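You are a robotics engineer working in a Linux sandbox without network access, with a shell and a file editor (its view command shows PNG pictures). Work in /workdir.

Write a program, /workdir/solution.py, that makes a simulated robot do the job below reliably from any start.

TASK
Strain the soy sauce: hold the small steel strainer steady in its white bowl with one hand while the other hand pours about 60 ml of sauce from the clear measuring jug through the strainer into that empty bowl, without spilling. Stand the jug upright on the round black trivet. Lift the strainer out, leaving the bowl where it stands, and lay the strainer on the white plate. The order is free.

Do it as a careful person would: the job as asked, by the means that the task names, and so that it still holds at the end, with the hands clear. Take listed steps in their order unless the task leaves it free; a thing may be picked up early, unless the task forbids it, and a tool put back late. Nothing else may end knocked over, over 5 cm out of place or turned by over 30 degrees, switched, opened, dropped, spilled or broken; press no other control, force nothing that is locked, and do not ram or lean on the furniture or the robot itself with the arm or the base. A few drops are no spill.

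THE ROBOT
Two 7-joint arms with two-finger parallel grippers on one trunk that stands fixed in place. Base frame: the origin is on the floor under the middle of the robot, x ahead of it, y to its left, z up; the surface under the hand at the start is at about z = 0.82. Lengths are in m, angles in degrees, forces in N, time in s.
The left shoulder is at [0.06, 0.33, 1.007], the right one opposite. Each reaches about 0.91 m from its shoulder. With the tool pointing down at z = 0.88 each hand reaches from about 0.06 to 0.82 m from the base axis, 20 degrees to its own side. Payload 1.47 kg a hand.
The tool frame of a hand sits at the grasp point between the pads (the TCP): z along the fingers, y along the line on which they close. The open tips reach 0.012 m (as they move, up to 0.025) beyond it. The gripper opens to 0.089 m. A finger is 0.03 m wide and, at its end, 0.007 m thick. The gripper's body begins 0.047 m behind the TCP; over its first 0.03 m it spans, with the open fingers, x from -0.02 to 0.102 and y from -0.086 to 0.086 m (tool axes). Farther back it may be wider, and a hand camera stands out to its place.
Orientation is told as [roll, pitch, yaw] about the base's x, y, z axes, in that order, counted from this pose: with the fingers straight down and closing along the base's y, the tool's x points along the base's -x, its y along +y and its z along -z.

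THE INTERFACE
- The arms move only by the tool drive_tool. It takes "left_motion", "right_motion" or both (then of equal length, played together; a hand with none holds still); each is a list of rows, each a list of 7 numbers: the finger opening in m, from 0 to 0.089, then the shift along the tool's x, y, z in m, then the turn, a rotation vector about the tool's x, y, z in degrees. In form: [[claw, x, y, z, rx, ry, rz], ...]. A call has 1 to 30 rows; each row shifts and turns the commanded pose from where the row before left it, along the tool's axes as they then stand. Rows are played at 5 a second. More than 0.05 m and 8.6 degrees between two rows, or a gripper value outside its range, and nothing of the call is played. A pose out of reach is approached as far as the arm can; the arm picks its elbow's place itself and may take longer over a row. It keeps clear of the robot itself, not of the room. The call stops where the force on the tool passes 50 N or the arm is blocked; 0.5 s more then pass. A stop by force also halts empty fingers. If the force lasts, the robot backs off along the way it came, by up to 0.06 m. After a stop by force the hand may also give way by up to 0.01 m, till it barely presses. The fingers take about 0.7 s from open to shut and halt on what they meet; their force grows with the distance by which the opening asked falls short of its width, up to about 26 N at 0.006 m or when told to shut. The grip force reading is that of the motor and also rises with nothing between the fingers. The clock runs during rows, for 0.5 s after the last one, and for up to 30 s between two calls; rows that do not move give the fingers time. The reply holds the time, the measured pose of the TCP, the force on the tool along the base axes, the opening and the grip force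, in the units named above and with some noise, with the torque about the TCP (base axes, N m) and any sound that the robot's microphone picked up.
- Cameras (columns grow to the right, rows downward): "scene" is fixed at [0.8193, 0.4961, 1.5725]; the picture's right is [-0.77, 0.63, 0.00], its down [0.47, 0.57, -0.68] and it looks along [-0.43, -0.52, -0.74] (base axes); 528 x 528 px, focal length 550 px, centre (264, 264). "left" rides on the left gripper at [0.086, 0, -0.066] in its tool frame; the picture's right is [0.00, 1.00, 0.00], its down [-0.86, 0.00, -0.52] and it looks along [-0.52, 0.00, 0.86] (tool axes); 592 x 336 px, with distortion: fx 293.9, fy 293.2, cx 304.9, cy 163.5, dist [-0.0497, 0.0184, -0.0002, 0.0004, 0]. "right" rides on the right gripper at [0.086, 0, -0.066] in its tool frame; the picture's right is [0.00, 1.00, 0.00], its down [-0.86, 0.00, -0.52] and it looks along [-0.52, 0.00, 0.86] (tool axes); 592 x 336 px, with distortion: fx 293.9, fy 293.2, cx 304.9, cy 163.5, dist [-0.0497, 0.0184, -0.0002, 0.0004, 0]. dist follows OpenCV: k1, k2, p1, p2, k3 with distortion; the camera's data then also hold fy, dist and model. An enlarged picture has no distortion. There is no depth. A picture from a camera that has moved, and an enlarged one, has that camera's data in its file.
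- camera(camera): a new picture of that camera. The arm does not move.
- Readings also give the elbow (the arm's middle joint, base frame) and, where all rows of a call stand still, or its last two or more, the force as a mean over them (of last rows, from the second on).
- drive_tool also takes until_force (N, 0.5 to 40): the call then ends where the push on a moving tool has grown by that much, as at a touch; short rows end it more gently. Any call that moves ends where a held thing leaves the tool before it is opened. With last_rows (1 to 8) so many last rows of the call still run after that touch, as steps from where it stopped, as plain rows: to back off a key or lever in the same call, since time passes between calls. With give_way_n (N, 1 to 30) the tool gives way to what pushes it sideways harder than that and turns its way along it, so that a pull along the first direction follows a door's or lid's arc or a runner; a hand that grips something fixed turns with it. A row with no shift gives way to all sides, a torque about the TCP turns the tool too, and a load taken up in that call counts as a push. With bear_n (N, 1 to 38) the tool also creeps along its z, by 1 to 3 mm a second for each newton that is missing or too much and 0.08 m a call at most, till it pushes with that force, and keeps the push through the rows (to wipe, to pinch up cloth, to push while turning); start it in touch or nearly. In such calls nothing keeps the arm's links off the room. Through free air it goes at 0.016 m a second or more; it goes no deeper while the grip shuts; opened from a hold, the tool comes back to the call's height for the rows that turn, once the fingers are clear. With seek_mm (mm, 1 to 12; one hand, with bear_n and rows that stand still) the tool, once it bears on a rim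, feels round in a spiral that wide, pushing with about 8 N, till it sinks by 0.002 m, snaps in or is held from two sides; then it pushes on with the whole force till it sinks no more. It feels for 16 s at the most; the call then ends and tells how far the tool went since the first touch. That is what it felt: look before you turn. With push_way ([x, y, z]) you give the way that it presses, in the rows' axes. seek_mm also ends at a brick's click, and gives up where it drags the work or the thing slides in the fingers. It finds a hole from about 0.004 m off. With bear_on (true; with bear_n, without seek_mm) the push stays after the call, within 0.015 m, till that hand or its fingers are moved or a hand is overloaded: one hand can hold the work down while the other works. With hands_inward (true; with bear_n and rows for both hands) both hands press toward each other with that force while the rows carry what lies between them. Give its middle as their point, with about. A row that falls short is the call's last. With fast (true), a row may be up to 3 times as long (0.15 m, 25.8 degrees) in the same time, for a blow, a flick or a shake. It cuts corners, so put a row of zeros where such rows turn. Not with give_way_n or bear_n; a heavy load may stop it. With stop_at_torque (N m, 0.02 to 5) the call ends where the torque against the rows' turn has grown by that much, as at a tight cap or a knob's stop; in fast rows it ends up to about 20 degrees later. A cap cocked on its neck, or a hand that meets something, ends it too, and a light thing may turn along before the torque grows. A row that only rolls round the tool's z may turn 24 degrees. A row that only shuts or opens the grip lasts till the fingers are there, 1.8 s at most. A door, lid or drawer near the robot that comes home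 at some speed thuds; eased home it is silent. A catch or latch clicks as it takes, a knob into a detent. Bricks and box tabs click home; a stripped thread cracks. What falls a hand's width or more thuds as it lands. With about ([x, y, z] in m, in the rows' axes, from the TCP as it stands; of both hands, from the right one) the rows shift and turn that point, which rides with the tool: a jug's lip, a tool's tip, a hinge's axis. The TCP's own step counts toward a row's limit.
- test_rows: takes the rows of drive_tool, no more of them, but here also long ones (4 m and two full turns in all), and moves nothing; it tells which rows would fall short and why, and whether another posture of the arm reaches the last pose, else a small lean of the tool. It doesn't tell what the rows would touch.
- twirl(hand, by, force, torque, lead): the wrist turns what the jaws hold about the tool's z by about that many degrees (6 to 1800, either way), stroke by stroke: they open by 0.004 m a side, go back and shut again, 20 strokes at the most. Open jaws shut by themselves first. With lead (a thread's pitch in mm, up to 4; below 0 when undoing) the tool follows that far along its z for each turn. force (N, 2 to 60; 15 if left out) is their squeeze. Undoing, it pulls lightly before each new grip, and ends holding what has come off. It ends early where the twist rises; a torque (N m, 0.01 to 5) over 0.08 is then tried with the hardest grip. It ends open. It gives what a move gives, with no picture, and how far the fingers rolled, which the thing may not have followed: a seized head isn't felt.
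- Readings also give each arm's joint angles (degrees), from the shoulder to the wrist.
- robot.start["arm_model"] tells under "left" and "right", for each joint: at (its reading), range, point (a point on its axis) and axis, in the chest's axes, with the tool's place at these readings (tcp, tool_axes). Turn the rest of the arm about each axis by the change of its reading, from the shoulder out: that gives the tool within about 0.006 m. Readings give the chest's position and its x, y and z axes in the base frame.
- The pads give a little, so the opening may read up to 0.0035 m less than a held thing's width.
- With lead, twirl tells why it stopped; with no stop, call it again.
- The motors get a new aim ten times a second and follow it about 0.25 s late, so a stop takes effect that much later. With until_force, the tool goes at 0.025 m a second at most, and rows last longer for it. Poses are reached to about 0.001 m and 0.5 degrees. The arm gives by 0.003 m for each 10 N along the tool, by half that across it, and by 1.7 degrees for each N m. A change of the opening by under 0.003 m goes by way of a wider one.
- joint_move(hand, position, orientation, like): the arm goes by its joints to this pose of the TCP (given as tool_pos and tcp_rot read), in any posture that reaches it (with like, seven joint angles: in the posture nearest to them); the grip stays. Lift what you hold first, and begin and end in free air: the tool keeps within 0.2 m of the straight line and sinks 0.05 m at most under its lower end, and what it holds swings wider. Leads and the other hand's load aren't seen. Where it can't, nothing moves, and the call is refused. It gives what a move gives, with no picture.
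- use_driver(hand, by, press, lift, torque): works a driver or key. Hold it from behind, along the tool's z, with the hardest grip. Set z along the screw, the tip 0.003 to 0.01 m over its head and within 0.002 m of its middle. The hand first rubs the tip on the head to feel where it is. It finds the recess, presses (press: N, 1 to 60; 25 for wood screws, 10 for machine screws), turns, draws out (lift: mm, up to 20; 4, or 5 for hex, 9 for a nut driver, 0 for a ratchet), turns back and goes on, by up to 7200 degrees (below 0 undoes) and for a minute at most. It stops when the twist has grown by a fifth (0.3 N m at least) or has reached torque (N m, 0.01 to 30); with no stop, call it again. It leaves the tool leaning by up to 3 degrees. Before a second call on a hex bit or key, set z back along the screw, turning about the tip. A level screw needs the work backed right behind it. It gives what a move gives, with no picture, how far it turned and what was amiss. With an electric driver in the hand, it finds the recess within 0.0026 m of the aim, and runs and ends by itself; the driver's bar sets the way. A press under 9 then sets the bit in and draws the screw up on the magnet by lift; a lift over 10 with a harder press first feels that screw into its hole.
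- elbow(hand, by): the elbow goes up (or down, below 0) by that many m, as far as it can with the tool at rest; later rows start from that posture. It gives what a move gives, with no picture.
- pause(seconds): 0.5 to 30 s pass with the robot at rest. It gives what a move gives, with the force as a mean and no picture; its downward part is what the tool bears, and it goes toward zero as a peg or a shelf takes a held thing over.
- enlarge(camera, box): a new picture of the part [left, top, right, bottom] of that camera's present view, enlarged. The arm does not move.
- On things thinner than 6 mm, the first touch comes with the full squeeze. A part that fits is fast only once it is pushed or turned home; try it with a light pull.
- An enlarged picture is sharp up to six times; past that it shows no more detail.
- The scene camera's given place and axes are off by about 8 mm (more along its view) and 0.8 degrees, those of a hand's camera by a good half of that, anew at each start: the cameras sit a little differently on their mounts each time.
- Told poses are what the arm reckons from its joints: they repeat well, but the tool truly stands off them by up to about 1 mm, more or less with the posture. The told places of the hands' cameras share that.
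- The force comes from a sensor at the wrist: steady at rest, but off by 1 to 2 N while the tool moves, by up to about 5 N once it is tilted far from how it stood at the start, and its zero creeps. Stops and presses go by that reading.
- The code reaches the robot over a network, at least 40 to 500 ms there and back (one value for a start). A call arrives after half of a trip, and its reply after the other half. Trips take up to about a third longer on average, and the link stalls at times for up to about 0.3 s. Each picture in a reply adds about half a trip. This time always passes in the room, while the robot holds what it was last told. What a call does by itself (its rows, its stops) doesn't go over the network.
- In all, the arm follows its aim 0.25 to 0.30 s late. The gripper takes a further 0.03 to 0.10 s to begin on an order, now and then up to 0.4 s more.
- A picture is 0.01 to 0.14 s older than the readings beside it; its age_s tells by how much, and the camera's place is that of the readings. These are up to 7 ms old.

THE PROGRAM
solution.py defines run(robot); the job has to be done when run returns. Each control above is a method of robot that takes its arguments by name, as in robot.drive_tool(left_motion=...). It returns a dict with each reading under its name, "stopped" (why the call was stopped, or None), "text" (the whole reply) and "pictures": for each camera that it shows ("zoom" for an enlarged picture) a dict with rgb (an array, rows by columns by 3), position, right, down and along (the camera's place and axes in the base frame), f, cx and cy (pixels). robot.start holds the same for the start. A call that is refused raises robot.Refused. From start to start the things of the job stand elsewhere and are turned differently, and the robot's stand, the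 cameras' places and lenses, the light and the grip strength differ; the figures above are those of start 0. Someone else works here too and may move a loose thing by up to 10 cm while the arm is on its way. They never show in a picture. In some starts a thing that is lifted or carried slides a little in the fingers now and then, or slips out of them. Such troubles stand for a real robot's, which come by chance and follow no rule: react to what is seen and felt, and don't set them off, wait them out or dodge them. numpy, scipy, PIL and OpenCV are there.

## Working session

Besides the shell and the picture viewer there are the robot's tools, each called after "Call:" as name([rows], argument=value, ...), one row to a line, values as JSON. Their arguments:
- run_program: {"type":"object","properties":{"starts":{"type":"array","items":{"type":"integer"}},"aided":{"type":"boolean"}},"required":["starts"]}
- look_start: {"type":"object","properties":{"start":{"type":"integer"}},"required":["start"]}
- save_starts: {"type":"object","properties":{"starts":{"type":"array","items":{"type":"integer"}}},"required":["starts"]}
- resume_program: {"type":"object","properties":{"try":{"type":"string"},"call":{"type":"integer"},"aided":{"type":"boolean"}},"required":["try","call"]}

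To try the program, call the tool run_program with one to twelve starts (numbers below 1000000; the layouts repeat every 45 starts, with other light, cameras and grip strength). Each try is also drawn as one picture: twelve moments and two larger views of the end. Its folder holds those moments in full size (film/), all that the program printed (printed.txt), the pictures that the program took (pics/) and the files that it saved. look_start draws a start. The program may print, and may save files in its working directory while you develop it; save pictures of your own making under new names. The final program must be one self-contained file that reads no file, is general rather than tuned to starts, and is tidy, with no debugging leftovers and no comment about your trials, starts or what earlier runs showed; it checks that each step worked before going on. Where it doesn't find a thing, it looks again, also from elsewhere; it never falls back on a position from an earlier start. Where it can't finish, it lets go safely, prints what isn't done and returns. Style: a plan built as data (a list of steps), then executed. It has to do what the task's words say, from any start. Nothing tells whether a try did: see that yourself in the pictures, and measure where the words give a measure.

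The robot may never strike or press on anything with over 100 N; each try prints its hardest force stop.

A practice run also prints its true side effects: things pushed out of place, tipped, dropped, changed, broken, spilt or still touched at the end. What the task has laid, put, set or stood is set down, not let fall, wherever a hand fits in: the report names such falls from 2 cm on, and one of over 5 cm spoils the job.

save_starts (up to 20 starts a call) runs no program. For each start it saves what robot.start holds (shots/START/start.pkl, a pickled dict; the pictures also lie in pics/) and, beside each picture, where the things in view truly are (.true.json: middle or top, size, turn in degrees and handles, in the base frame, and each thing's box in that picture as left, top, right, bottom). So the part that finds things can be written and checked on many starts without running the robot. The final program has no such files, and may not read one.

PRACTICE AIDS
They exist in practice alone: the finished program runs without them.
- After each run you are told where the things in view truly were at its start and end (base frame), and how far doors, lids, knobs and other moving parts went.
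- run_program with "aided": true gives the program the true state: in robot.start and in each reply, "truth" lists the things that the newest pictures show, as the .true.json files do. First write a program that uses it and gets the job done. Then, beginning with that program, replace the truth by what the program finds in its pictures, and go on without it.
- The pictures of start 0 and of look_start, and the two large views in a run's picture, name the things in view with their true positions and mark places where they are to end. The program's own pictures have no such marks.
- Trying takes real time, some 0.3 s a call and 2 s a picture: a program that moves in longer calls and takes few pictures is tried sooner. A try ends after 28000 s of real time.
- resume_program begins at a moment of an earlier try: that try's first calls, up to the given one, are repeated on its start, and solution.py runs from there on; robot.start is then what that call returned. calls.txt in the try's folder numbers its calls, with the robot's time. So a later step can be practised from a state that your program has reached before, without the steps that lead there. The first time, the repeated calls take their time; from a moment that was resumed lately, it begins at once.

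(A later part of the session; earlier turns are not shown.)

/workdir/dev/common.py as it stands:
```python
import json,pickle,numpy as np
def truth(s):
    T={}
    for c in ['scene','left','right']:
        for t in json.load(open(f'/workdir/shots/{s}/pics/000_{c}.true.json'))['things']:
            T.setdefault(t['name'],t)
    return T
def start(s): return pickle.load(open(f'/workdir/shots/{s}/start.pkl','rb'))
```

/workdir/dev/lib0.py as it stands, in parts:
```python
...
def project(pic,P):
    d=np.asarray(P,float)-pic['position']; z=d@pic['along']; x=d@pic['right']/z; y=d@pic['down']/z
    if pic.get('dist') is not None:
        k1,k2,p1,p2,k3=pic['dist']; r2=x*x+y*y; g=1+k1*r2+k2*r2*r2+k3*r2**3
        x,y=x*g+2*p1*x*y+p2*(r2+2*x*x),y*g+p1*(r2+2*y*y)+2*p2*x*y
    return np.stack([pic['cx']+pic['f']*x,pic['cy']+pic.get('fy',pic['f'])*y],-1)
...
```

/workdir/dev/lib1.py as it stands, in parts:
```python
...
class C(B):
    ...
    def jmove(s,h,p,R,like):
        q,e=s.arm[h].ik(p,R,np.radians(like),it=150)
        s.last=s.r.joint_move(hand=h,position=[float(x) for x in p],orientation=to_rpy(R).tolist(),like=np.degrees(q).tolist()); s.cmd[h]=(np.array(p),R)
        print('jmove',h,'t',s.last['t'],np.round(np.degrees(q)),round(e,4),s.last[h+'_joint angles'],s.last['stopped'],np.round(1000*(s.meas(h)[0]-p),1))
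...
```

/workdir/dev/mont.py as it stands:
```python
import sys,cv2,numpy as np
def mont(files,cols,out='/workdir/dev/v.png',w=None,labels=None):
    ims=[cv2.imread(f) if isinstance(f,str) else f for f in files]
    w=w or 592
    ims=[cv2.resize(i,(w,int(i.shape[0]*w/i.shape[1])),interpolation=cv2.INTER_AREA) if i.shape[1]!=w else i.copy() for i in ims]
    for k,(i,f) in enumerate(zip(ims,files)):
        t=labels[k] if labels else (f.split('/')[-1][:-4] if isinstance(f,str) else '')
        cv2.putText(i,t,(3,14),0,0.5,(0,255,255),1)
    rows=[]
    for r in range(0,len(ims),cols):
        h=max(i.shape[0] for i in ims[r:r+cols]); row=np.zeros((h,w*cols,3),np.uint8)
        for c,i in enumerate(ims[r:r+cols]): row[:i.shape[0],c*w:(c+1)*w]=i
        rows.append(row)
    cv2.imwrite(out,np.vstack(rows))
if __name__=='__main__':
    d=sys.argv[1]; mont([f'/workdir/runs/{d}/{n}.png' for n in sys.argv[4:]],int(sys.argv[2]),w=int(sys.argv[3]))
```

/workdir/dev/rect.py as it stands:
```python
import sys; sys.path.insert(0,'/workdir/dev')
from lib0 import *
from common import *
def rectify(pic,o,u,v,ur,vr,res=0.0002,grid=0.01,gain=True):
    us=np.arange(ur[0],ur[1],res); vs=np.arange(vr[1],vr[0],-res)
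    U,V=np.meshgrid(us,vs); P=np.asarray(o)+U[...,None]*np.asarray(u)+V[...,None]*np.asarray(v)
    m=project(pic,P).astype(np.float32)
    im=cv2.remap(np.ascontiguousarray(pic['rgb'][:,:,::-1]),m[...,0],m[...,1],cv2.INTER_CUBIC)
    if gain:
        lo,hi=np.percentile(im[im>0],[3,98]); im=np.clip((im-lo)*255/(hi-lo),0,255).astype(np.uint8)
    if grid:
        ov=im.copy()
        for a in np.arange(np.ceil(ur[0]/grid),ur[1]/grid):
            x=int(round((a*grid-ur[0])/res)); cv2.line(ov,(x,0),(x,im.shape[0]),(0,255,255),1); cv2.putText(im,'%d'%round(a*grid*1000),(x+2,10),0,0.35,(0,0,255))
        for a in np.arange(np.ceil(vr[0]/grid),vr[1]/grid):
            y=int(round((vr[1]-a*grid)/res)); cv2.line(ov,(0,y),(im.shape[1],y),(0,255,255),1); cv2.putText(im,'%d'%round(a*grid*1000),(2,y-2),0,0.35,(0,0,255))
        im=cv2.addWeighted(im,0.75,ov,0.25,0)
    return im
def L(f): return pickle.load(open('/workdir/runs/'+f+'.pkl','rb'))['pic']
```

View /workdir/dev/v.png

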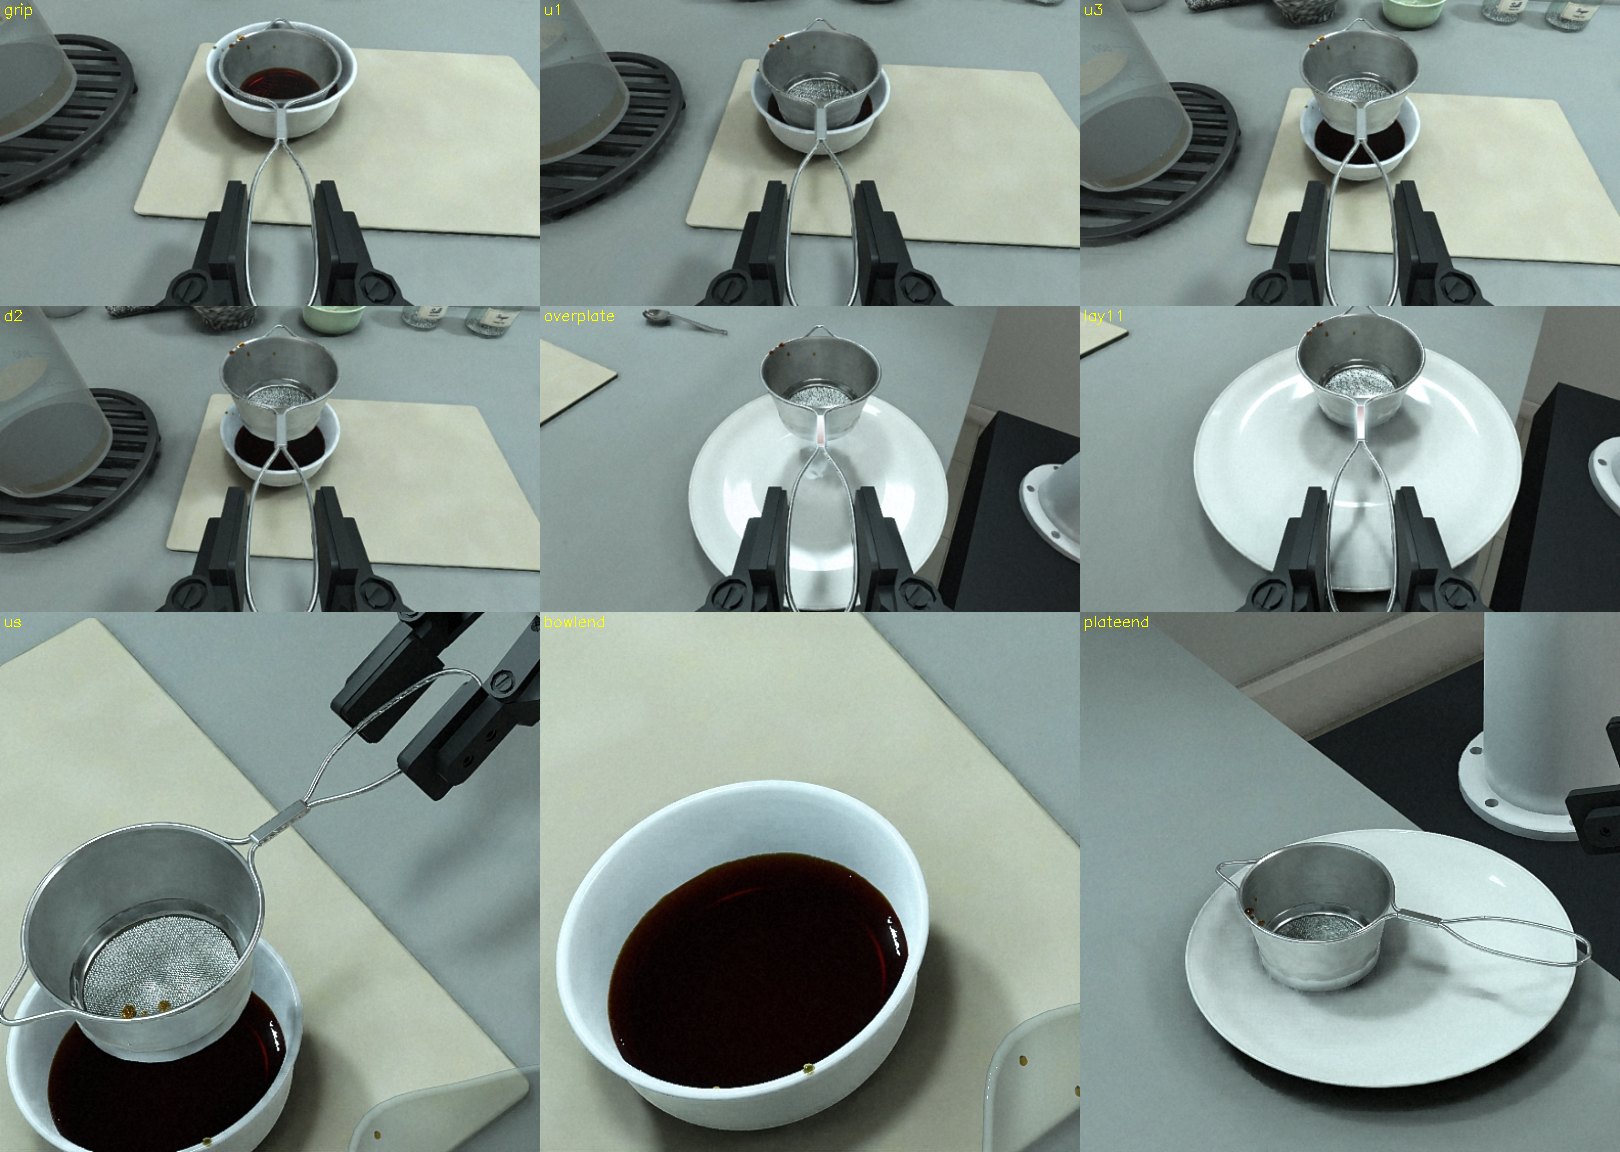

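```bash
cd /workdir/dev; python3 mont.py 007_start0 4 400 p65 p66a p66 p67a p67 p68a p68 p69a p69 p70a p70 p71a p71 pend jugend; grep -A1 -n '^th\|^back' ../runs/007_start0/printed.txt | grep weigh | cut -c1-70
```

```text
37-  weigh left [[2.1, 5.3, -6.8], [2.1, 5.4, -6.8]] [[-0.06, -0.45, -
39-  weigh left [[2.0, 5.2, -7.0], [2.1, 5.2, -6.9]] [[-0.06, -0.49, -
41-  weigh left [[2.1, 5.3, -7.0], [2.1, 5.3, -7.0]] [[-0.06, -0.47, -
43-  weigh left [[1.9, 5.2, -6.8], [1.9, 5.1, -7.0]] [[-0.07, -0.46, -
45-  weigh left [[2.1, 5.2, -7.0], [2.0, 5.2, -7.0]] [[-0.07, -0.49, -
47-  weigh left [[2.1, 5.2, -6.9], [2.2, 5.3, -6.8]] [[-0.06, -0.49, -
49-  weigh left [[2.2, 5.2, -6.8], [2.1, 5.3, -6.7]] [[-0.07, -0.49, -
51-  weigh left [[2.2, 5.1, -6.7], [2.1, 5.2, -6.7]] [[-0.08, -0.5, -0
53-  weigh left [[2.0, 5.4, -6.4], [2.1, 5.2, -6.2]] [[-0.06, -0.48, -
55-  weigh left [[2.1, 5.3, -6.4], [2.1, 5.2, -6.5]] [[-0.07, -0.5, -0
58-  weigh left [[2.2, 4.8, -4.6], [2.1, 4.9, -4.6], [2.1, 4.7, -4.6],
```

View /workdir/dev/v.png

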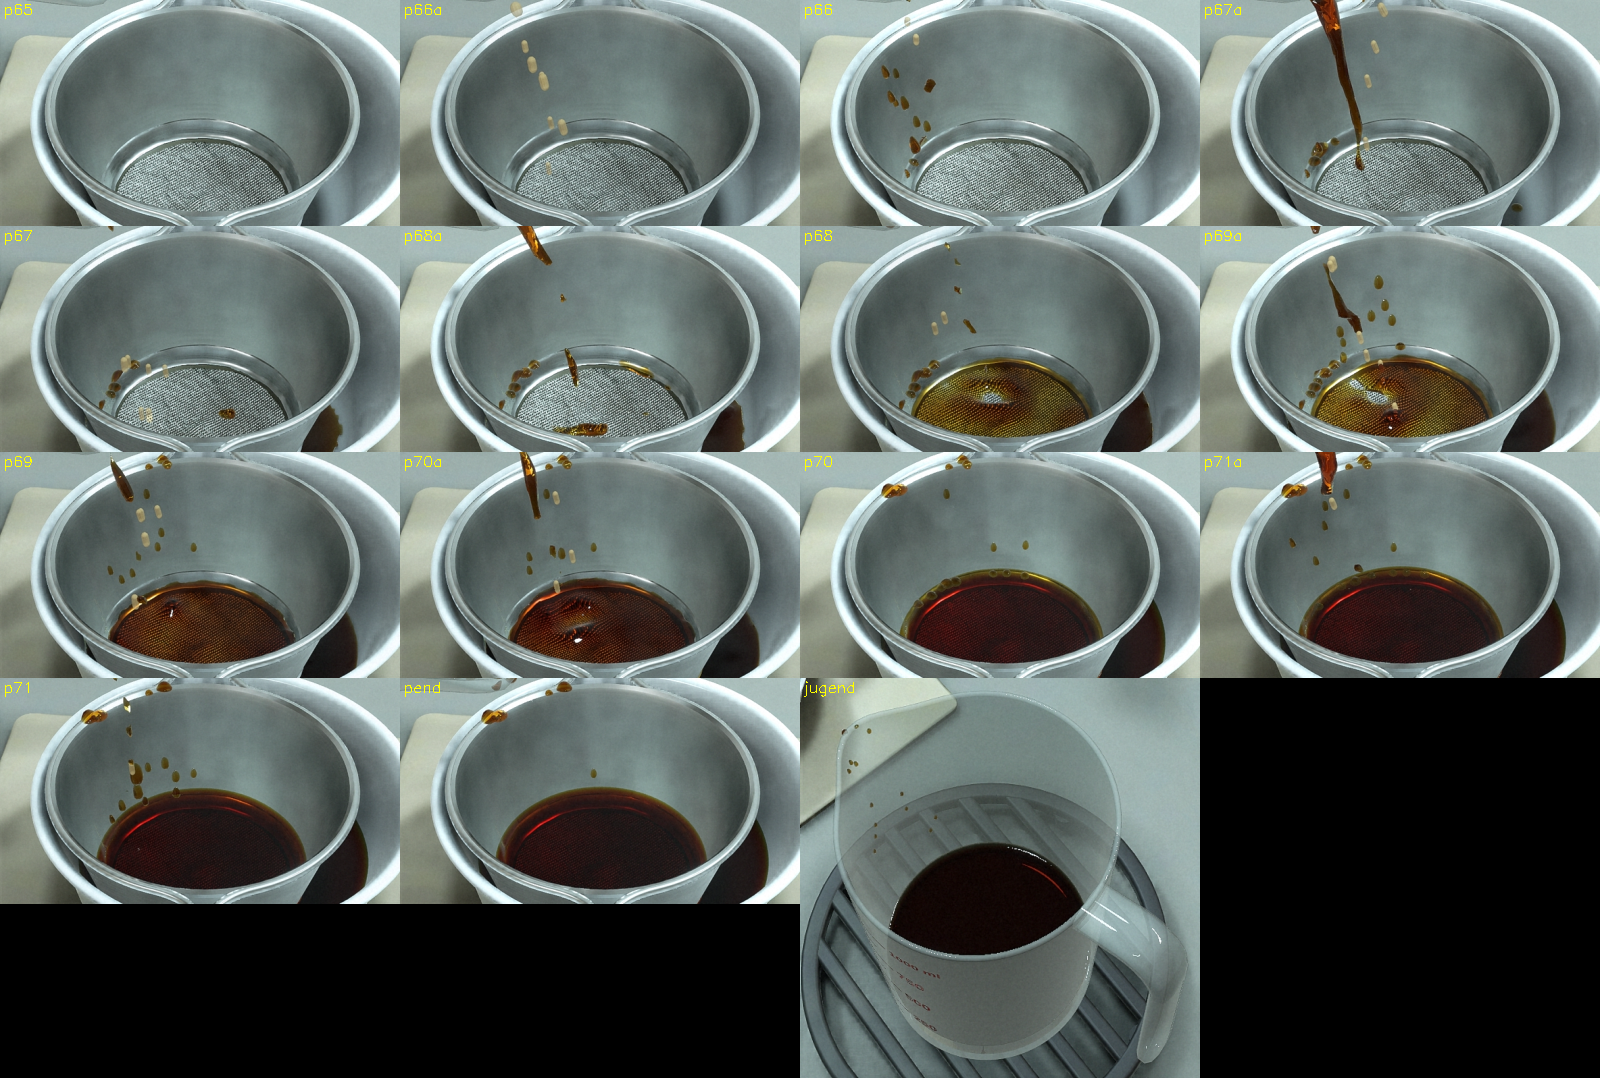

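```bash
cd /workdir/dev; cat > circ.py <<'E'
from rect import *
from scipy.optimize import least_squares
from scipy.ndimage import map_coordinates, gaussian_filter
def gray(pic,s=0.8): return gaussian_filter(pic['rgb'].astype(float).mean(2),s)
def back(pic,uv,z):
    d=pic['along']+np.outer((uv[:,0]-pic['cx'])/pic['f'],pic['right'])+np.outer((uv[:,1]-pic['cy'])/pic['f'],pic['down'])
    return pic['position']+d*((z-pic['position'][2])/d[:,2])[:,None]
def edges(pic,c,r,ang,sign,span=12,kind='edge',g=None):
    g=gray(pic) if g is None else g
    a=np.radians(ang); D=np.c_[np.cos(a),np.sin(a),0*a]
    u=project(pic,c+r*D); t=project(pic,c+r*np.c_[np.cos(a+.001),np.sin(a+.001),0*a])-u; n=np.c_[t[:,1],-t[:,0]]; n/=np.linalg.norm(n,axis=1)[:,None]
    n*=np.sign(((project(pic,c+1.01*r*D)-u)*n).sum(1))[:,None]
    s=np.arange(-span,span+.01,0.25); P=u[:,None]+s[None,:,None]*n[:,None]
    v=map_coordinates(g,[P[...,1]-.5,P[...,0]-.5],order=1)
    e=sign*np.gradient(v,axis=1) if kind=='edge' else sign*(v-0.5*(np.roll(v,14,1)+np.roll(v,-14,1)))*(abs(s)<span-3.5)
    k=e.argmax(1); return P[np.arange(len(a)),k]
def fitc(pic,uv,x0,free):
    def res(v):
        x=np.array(x0,float); x[free]=v; P=back(pic,uv,x[2]); return (np.hypot(P[:,0]-x[0],P[:,1]-x[1])-x[3])*1000
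    s=least_squares(res,np.array(x0)[free],loss='cauchy',f_scale=0.2,x_scale=0.001); x=np.array(x0,float); x[free]=s.x
    return x,np.median(abs(s.fun))
def show(pic,sets):
    im=cv2.resize(np.ascontiguousarray(pic['rgb'][:,:,::-1]),None,fx=1,fy=1)
    for uv in sets:
        for u in uv: cv2.circle(im,(int(u[0]),int(u[1])),1,(0,255,0),-1)
    return im
def fit(pic,x0,free,ang,sign,kind='edge',spans=(40,20,8,5)):
    x=np.array(x0,float)
    for sp in spans:
        uv=edges(pic,x[:3],x[3],ang,sign,sp,kind); x,e=fitc(pic,uv,x,free)
    return x,e,uv
E
python3 -c "
from circ import *
from mont import mont
np.set_printoptions(precision=4,suppress=True)
ims=[]
p=L('009_start0/bowlend')
x,e,uv=fit(p,[0.685,0.037,0.865,0.051],[0,1],np.arange(130,330,3),-1); print('bowl rim',x,e)
x,e,uv=fit(p,x,[0,1,3],np.arange(130,330,3),-1,spans=(5,4)); print('bowl rim',x,e)
y,e,uv2=fit(p,[x[0],x[1],0.84,0.04],[2,3],np.arange(130,350,3),1); print('liq',y,e); ims.append(show(p,[uv,uv2]))
for n,z0,c in (('005_start24/s_jug',0.82,(0.4195,0.194)),('005_start7/s_jug',0.82,(0.379,0.2916)),('007_start0/jugend',0.838,(0.6585,0.246))):
    p=L(n); az=np.degrees(np.arctan2(*(p['position'][:2]-c)[::-1]))
    sp={'005_start24/s_jug':255,'005_start7/s_jug':302,'007_start0/jugend':285}[n]
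    y,e,uv2=fit(p,[*c,z0+0.022,0.05],[0,1],az+180+np.arange(-80,80,3),1); print(n,'liq',y,e)
    x,e,uv=fit(p,[y[0],y[1],z0+0.144,0.059],[0,1],sp+np.arange(55,305,3),1,'ridge',spans=(25,15,10,8)); print(' rim',x,e)
    x,e,uv=fit(p,x,[0,1,3],sp+np.arange(55,305,3),1,'ridge',spans=(8,8)); print(' rim',x,e)
    y,e,uv2=fit(p,[x[0],x[1],y[2],0.05],[2,3],az+180+np.arange(-80,80,3),1,spans=(20,10,5)); print(' liq',y,y[2]-z0,e); ims.append(show(p,[uv,uv2]))
mont(ims,4,w=420)
"
```

```text
bowl rim [0.6858 0.0401 0.865  0.051 ] 0.8201364396004731
bowl rim [0.6862 0.0418 0.865  0.0518] 0.5670508876580647
liq [0.6862 0.0418 0.8299 0.0367] 0.9204694174886654
005_start24/s_jug liq [0.4216 0.1949 0.842  0.05  ] 0.27871061466669744
 rim [0.4207 0.1931 0.964  0.059 ] 0.35252905489658104
 rim [0.4217 0.1945 0.964  0.0576] 0.16849509399684617
 liq [0.4217 0.1945 0.8439 0.0481] 0.023853016660301485 0.25160488052427754
005_start7/s_jug liq [0.3673 0.2938 0.842  0.05  ] 0.11472305335435626
 rim [0.3669 0.2929 0.964  0.059 ] 0.2242115564455513
 rim [0.3679 0.2927 0.964  0.0599] 0.15732069989124464
 liq [0.3679 0.2927 0.8441 0.0479] 0.0241097777385747 0.44032068946063885
007_start0/jugend liq [0.6747 0.2487 0.86   0.05  ] 0.21756041075886995
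 rim [0.6704 0.2464 0.982  0.059 ] 0.24124413874209924
 rim [0.6709 0.2455 0.982  0.0597] 0.16360850801538582
 liq [0.6709 0.2455 0.8549 0.0476] 0.01690213515506389 0.3608166115449778
```

View /workdir/dev/v.png

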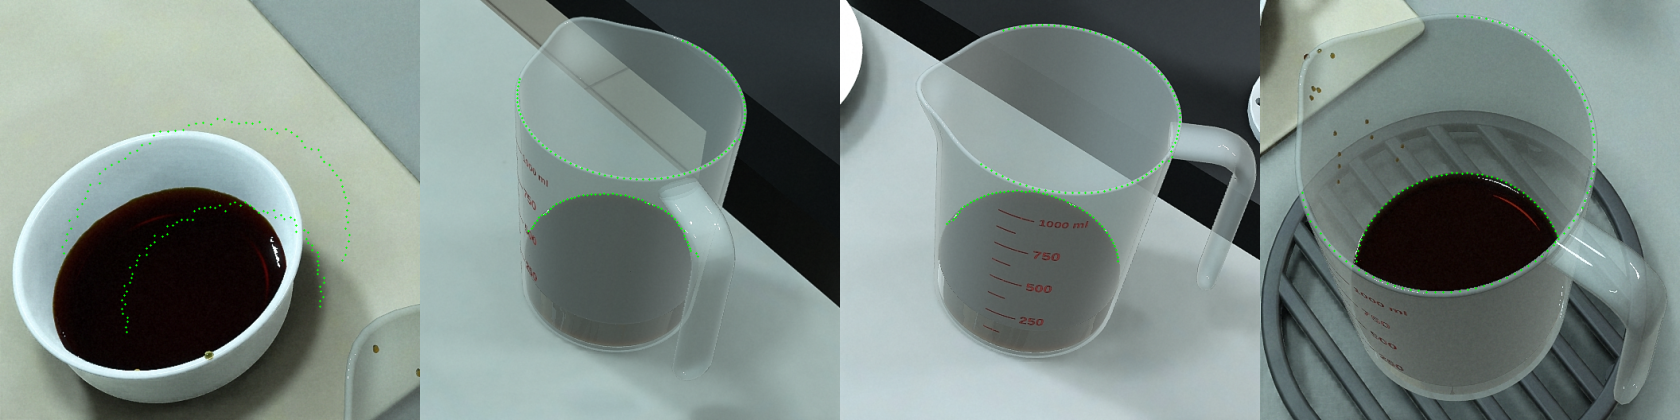

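```bash
cd /workdir; ls; ls dev runs; wc -l dev/*.py; cat dev/lib0.py dev/kin.py dev/lib1.py
```

```text
dev
pics
runs
shots
solution.py
start0
dev:
circ.py
common.py
e1.py
e2.py
e3.py
e4.py
e5.py
h0.png
kin.py
kin_.py
lib0.py
lib1.py
m0.png
m1.png
m2.png
mont.py
plan1.py
rect.py
v.png

runs:
004_start0
005_start24
005_start7
006_start0
006_start5
007_start0
008_start0
009_start0
   31 dev/circ.py
    8 dev/common.py
   22 dev/e1.py
   21 dev/e2.py
   36 dev/e3.py
   61 dev/e4.py
   20 dev/e5.py
   35 dev/kin.py
   33 dev/kin_.py
   68 dev/lib0.py
   36 dev/lib1.py
   16 dev/mont.py
   22 dev/plan1.py
   19 dev/rect.py
  428 total
import numpy as np, cv2, pickle, time
from scipy.spatial.transform import Rotation as Rot
R0=np.diag([-1.,1,-1])
CAM_P=np.array([0.086,0,-0.066])
a_=np.radians(31.15)
CAM_R=np.array([[0,1,0],[-np.cos(a_),0,-np.sin(a_)],[-np.sin(a_),0,np.cos(a_)]]).T
def rpy(r): return Rot.from_euler('xyz',r,degrees=True).as_matrix()@R0
def to_rpy(R): return Rot.from_matrix(R@R0).as_euler('xyz',degrees=True)
def unit(v): v=np.asarray(v,float); return v/np.linalg.norm(v)
def rot(axis,deg): return Rot.from_rotvec(unit(axis)*np.radians(deg)).as_matrix()
class B:
    def __init__(s,robot):
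        s.r=robot; s.last=robot.start; s.claw={h:min(0.089,robot.start[h+'_opening']) for h in('left','right')}; s.n=0; s.log=[]
    def pose(s,h): return np.array(s.last[h+'_tool_pos']),rpy(s.last[h+'_tcp_rot'])
    def rows(s,h,path,claw=None):
        p,R=s.pose(h); out=[]
        for q,Q in path:
            out.append([s.claw[h] if claw is None else claw,*(R.T@(q-p)),*np.degrees(Rot.from_matrix(R.T@Q).as_rotvec())]); p,R=q,Q
        return [[float(x) for x in r] for r in out]
    def line(s,h,q,Q=None,v=0.04,w=7.5,smooth=False):
        p,R=s.pose(h); Q=R if Q is None else Q; q=np.asarray(q,float)
        rv=Rot.from_matrix(R.T@Q).as_rotvec()
        n=max(1,int(np.ceil((1.6 if smooth else 1)*max(np.linalg.norm(q-p)/v,np.degrees(np.linalg.norm(rv))/w))))
        u=np.arange(1,n+1)/n
        if smooth: u=0.5-0.5*np.cos(np.pi*u)
        return [(p+(q-p)*k,R@Rot.from_rotvec(rv*k).as_matrix()) for k in u]
    def play(s,h,rows,**kw):
        for i in range(0,len(rows),30):
            s.last=s.r.drive_tool(**{h+'_motion':rows[i:i+30]},**kw)
            if s.last['stopped']:
                print('STOPPED',h,s.last['stopped']); break
        return s.last
    def move(s,h,q,Q=None,v=0.04,w=7.5,smooth=False,**kw):
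        r=s.play(h,s.rows(h,s.line(h,q,Q,v,w,smooth)),**kw)
        p,R=s.pose(h)
        e=np.linalg.norm(p-q); ea=0 if Q is None else np.degrees(Rot.from_matrix(R.T@Q).magnitude())
        print('move',h,np.round(q,3),'err %.4f %.1f'%(e,ea),r[h+'_joint angles'],r[h+'_ft_force'],r[h+'_moment'])
        return r
    def grip(s,h,w,n=1):
        s.claw[h]=w
        r=s.play(h,[[w,0,0,0,0,0,0]]*n)
        print('grip',h,w,r[h+'_opening'],r[h+'_grip_force'],r[h+'_ft_force'],r[h+'_moment'])
        return r
    def look_pose(s,c,target,right):
        z=unit(np.asarray(target)-c); x=unit(right-z*(z@np.asarray(right,float))); C=np.c_[x,np.cross(z,x),z]
        R=C@CAM_R.T
        return np.asarray(c)-R@CAM_P,R
    def shot(s,cam,name,box=None):
        r=s.r.camera(camera=cam) if box is None else s.r.enlarge(camera=cam,box=box)
        pic=r['pictures'][cam if box is None else 'zoom']
        pickle.dump({'pic':pic,'state':{k:v for k,v in s.last.items() if k!='pictures'},'truth':r.get('truth')},open(name+'.pkl','wb'))
        cv2.imwrite(name+'.png',np.ascontiguousarray(pic['rgb'][:,:,::-1]))
        return pic
def truth_of(r):
    t=r['truth']
    if isinstance(t,dict): t=t.get('things',t)
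    return {x['name']:x for x in t}
def project(pic,P):
    d=np.asarray(P,float)-pic['position']; z=d@pic['along']; x=d@pic['right']/z; y=d@pic['down']/z
    if pic.get('dist') is not None:
        k1,k2,p1,p2,k3=pic['dist']; r2=x*x+y*y; g=1+k1*r2+k2*r2*r2+k3*r2**3
        x,y=x*g+2*p1*x*y+p2*(r2+2*x*x),y*g+p1*(r2+2*y*y)+2*p2*x*y
    return np.stack([pic['cx']+pic['f']*x,pic['cy']+pic.get('fy',pic['f'])*y],-1)
def zoom_at(b,cam,name,P,rad):
    pic=b.shot(cam,name+'_w')
    u=project(pic,P); h=pic['f']*rad/np.linalg.norm(np.asarray(P)-pic['position']); H,W=pic['rgb'].shape[:2]
    w=h*W/H
    return b.shot(cam,name,[int(max(0,u[0]-w)),int(max(0,u[1]-h)),int(min(W,u[0]+w)),int(min(H,u[1]+h))])
import numpy as np
from scipy.spatial.transform import Rotation as Rot
from scipy.optimize import least_squares
def skew(a): return np.array([[0,-a[2],a[1]],[a[2],0,-a[0]],[-a[1],a[0],0]])
class Arm:
    def __init__(s,st,h):
        m=st['arm_model'][h]; s.at=np.radians(m['at']); s.lim=np.radians(m['range']); c=np.array(st['chest position'])
        s.pt=np.array(m['point'])+c; s.ax=np.array(m['axis']); s.ax/=np.linalg.norm(s.ax,axis=1)[:,None]
        s.tcp=np.array(m['tcp'])+c; s.R=np.array(m['tool_axes']).T; s.K=[skew(a) for a in s.ax]; s.K2=[k@k for k in s.K]
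    def fk(s,q):
        R=np.eye(3); t=np.zeros(3); P=[];A=[]
        for i in range(7):
            P.append(R@s.pt[i]+t); A.append(R@s.ax[i]); d=q[i]-s.at[i]
            Q=np.eye(3)+np.sin(d)*s.K[i]+(1-np.cos(d))*s.K2[i]
            t=t+R@(s.pt[i]-Q@s.pt[i]); R=R@Q
        return R@s.tcp+t,R@s.R,np.array(P),np.array(A)
    def ik(s,p,R,q0,it=60,margin=np.radians(3),rest=None):
        q=np.array(q0,float)
        for k in range(it):
            tp,tR,P,A=s.fk(q)
            e=np.r_[p-tp,0.3*Rot.from_matrix(R@tR.T).as_rotvec()]
            if np.linalg.norm(e)<2e-4: break
            J=np.r_[np.cross(A,tp-P).T,0.3*A.T]
            n=np.linalg.norm(e); e=e*min(1,0.08/n)
            free=np.ones(7)
            for _ in range(2):
                Jf=J*free
                dq=Jf.T@np.linalg.solve(Jf@Jf.T+1e-4*np.eye(6),e)
                bad=((q+dq<s.lim[:,0]+margin)|(q+dq>s.lim[:,1]-margin))
                if not (bad&(free>0)).any(): break
                free[bad]=0
            m=np.abs(dq).max(); dq*=min(1,0.3/max(m,1e-9))
            q=np.clip(q+dq,s.lim[:,0]+margin,s.lim[:,1]-margin)
        tp,tR,P,A=s.fk(q)
        return q,np.linalg.norm(np.r_[p-tp,0.3*Rot.from_matrix(R@tR.T).as_rotvec()])
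Z=np.array([0,0,1.])
def frame(az,pitch):
    a,p=np.radians([az,pitch]); z=np.array([np.cos(a)*np.cos(p),np.sin(a)*np.cos(p),-np.sin(p)]); y=np.array([np.sin(a),-np.cos(a),0.]); return np.c_[np.cross(y,z),y,z]
def hd(a): return np.array([np.cos(np.radians(a)),np.sin(np.radians(a)),0])
def wrap(a): return (a+180)%360-180
class C(B):
    def __init__(s,robot):
        super().__init__(robot); s.cmd={h:s.meas(h) for h in('left','right')}
        s.arm={h:Arm(robot.start,h) for h in ('left','right')} if 'arm_model' in robot.start else None
    def meas(s,h): return np.array(s.last[h+'_tool_pos']),rpy(s.last[h+'_tcp_rot'])
    def pose(s,h): return s.cmd[h]
    def follow(s,h,path,tag='',**kw):
        r=s.play(h,s.rows(h,path),**kw); s.cmd[h]=path[-1]
        p,R=s.meas(h); e=p-path[-1][0]; ea=np.degrees(Rot.from_matrix(R@path[-1][1].T).as_rotvec())
        print(tag,h,'t',r['t'],np.round(path[-1][0],3),'err',np.round(e*1000,1),np.round(ea,1),r[h+'_joint angles'],r[h+'_ft_force'],r[h+'_moment'],r[h+'_opening'])
        if r['stopped'] or np.linalg.norm(e)>0.004 or np.linalg.norm(ea)>2: s.cmd[h]=(p,R); print('  resync')
        return r
    def move(s,h,q,Q=None,v=0.04,w=7.5,smooth=False,tag='',**kw):
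        return s.follow(h,s.line(h,q,Q,v,w,smooth),tag,**kw)
    def curve(s,h,f,n,tag='',**kw):
        u=0.5-0.5*np.cos(np.pi*np.arange(1,n+1)/n)
        return s.follow(h,[f(k) for k in u],tag,**kw)
    def jmove(s,h,p,R,like):
        q,e=s.arm[h].ik(p,R,np.radians(like),it=150)
        s.last=s.r.joint_move(hand=h,position=[float(x) for x in p],orientation=to_rpy(R).tolist(),like=np.degrees(q).tolist()); s.cmd[h]=(np.array(p),R)
        print('jmove',h,'t',s.last['t'],np.round(np.degrees(q)),round(e,4),s.last[h+'_joint angles'],s.last['stopped'],np.round(1000*(s.meas(h)[0]-p),1))
    def tell(s,*names):
        T=truth_of(s.r.camera(camera='scene'))
        for n in names: print('  truth',T.get(n))
        return T
    def weigh(s,h,n=3):
        F=[s.r.pause(seconds=1) for i in range(n)]; s.last=F[-1]
        print('  weigh',h,[f[h+'_ft_force'] for f in F],[f[h+'_moment'] for f in F],np.round(1000*(s.meas(h)[0]-s.cmd[h][0]),1))
def jug_of(T):
    J=T['measuring jug']; h=np.array(J['handles'][0])-J['centre']; yaw=J['yaw']
    return np.array([*J['centre'][:2],0.82])-0.0135*hd(yaw),yaw
```

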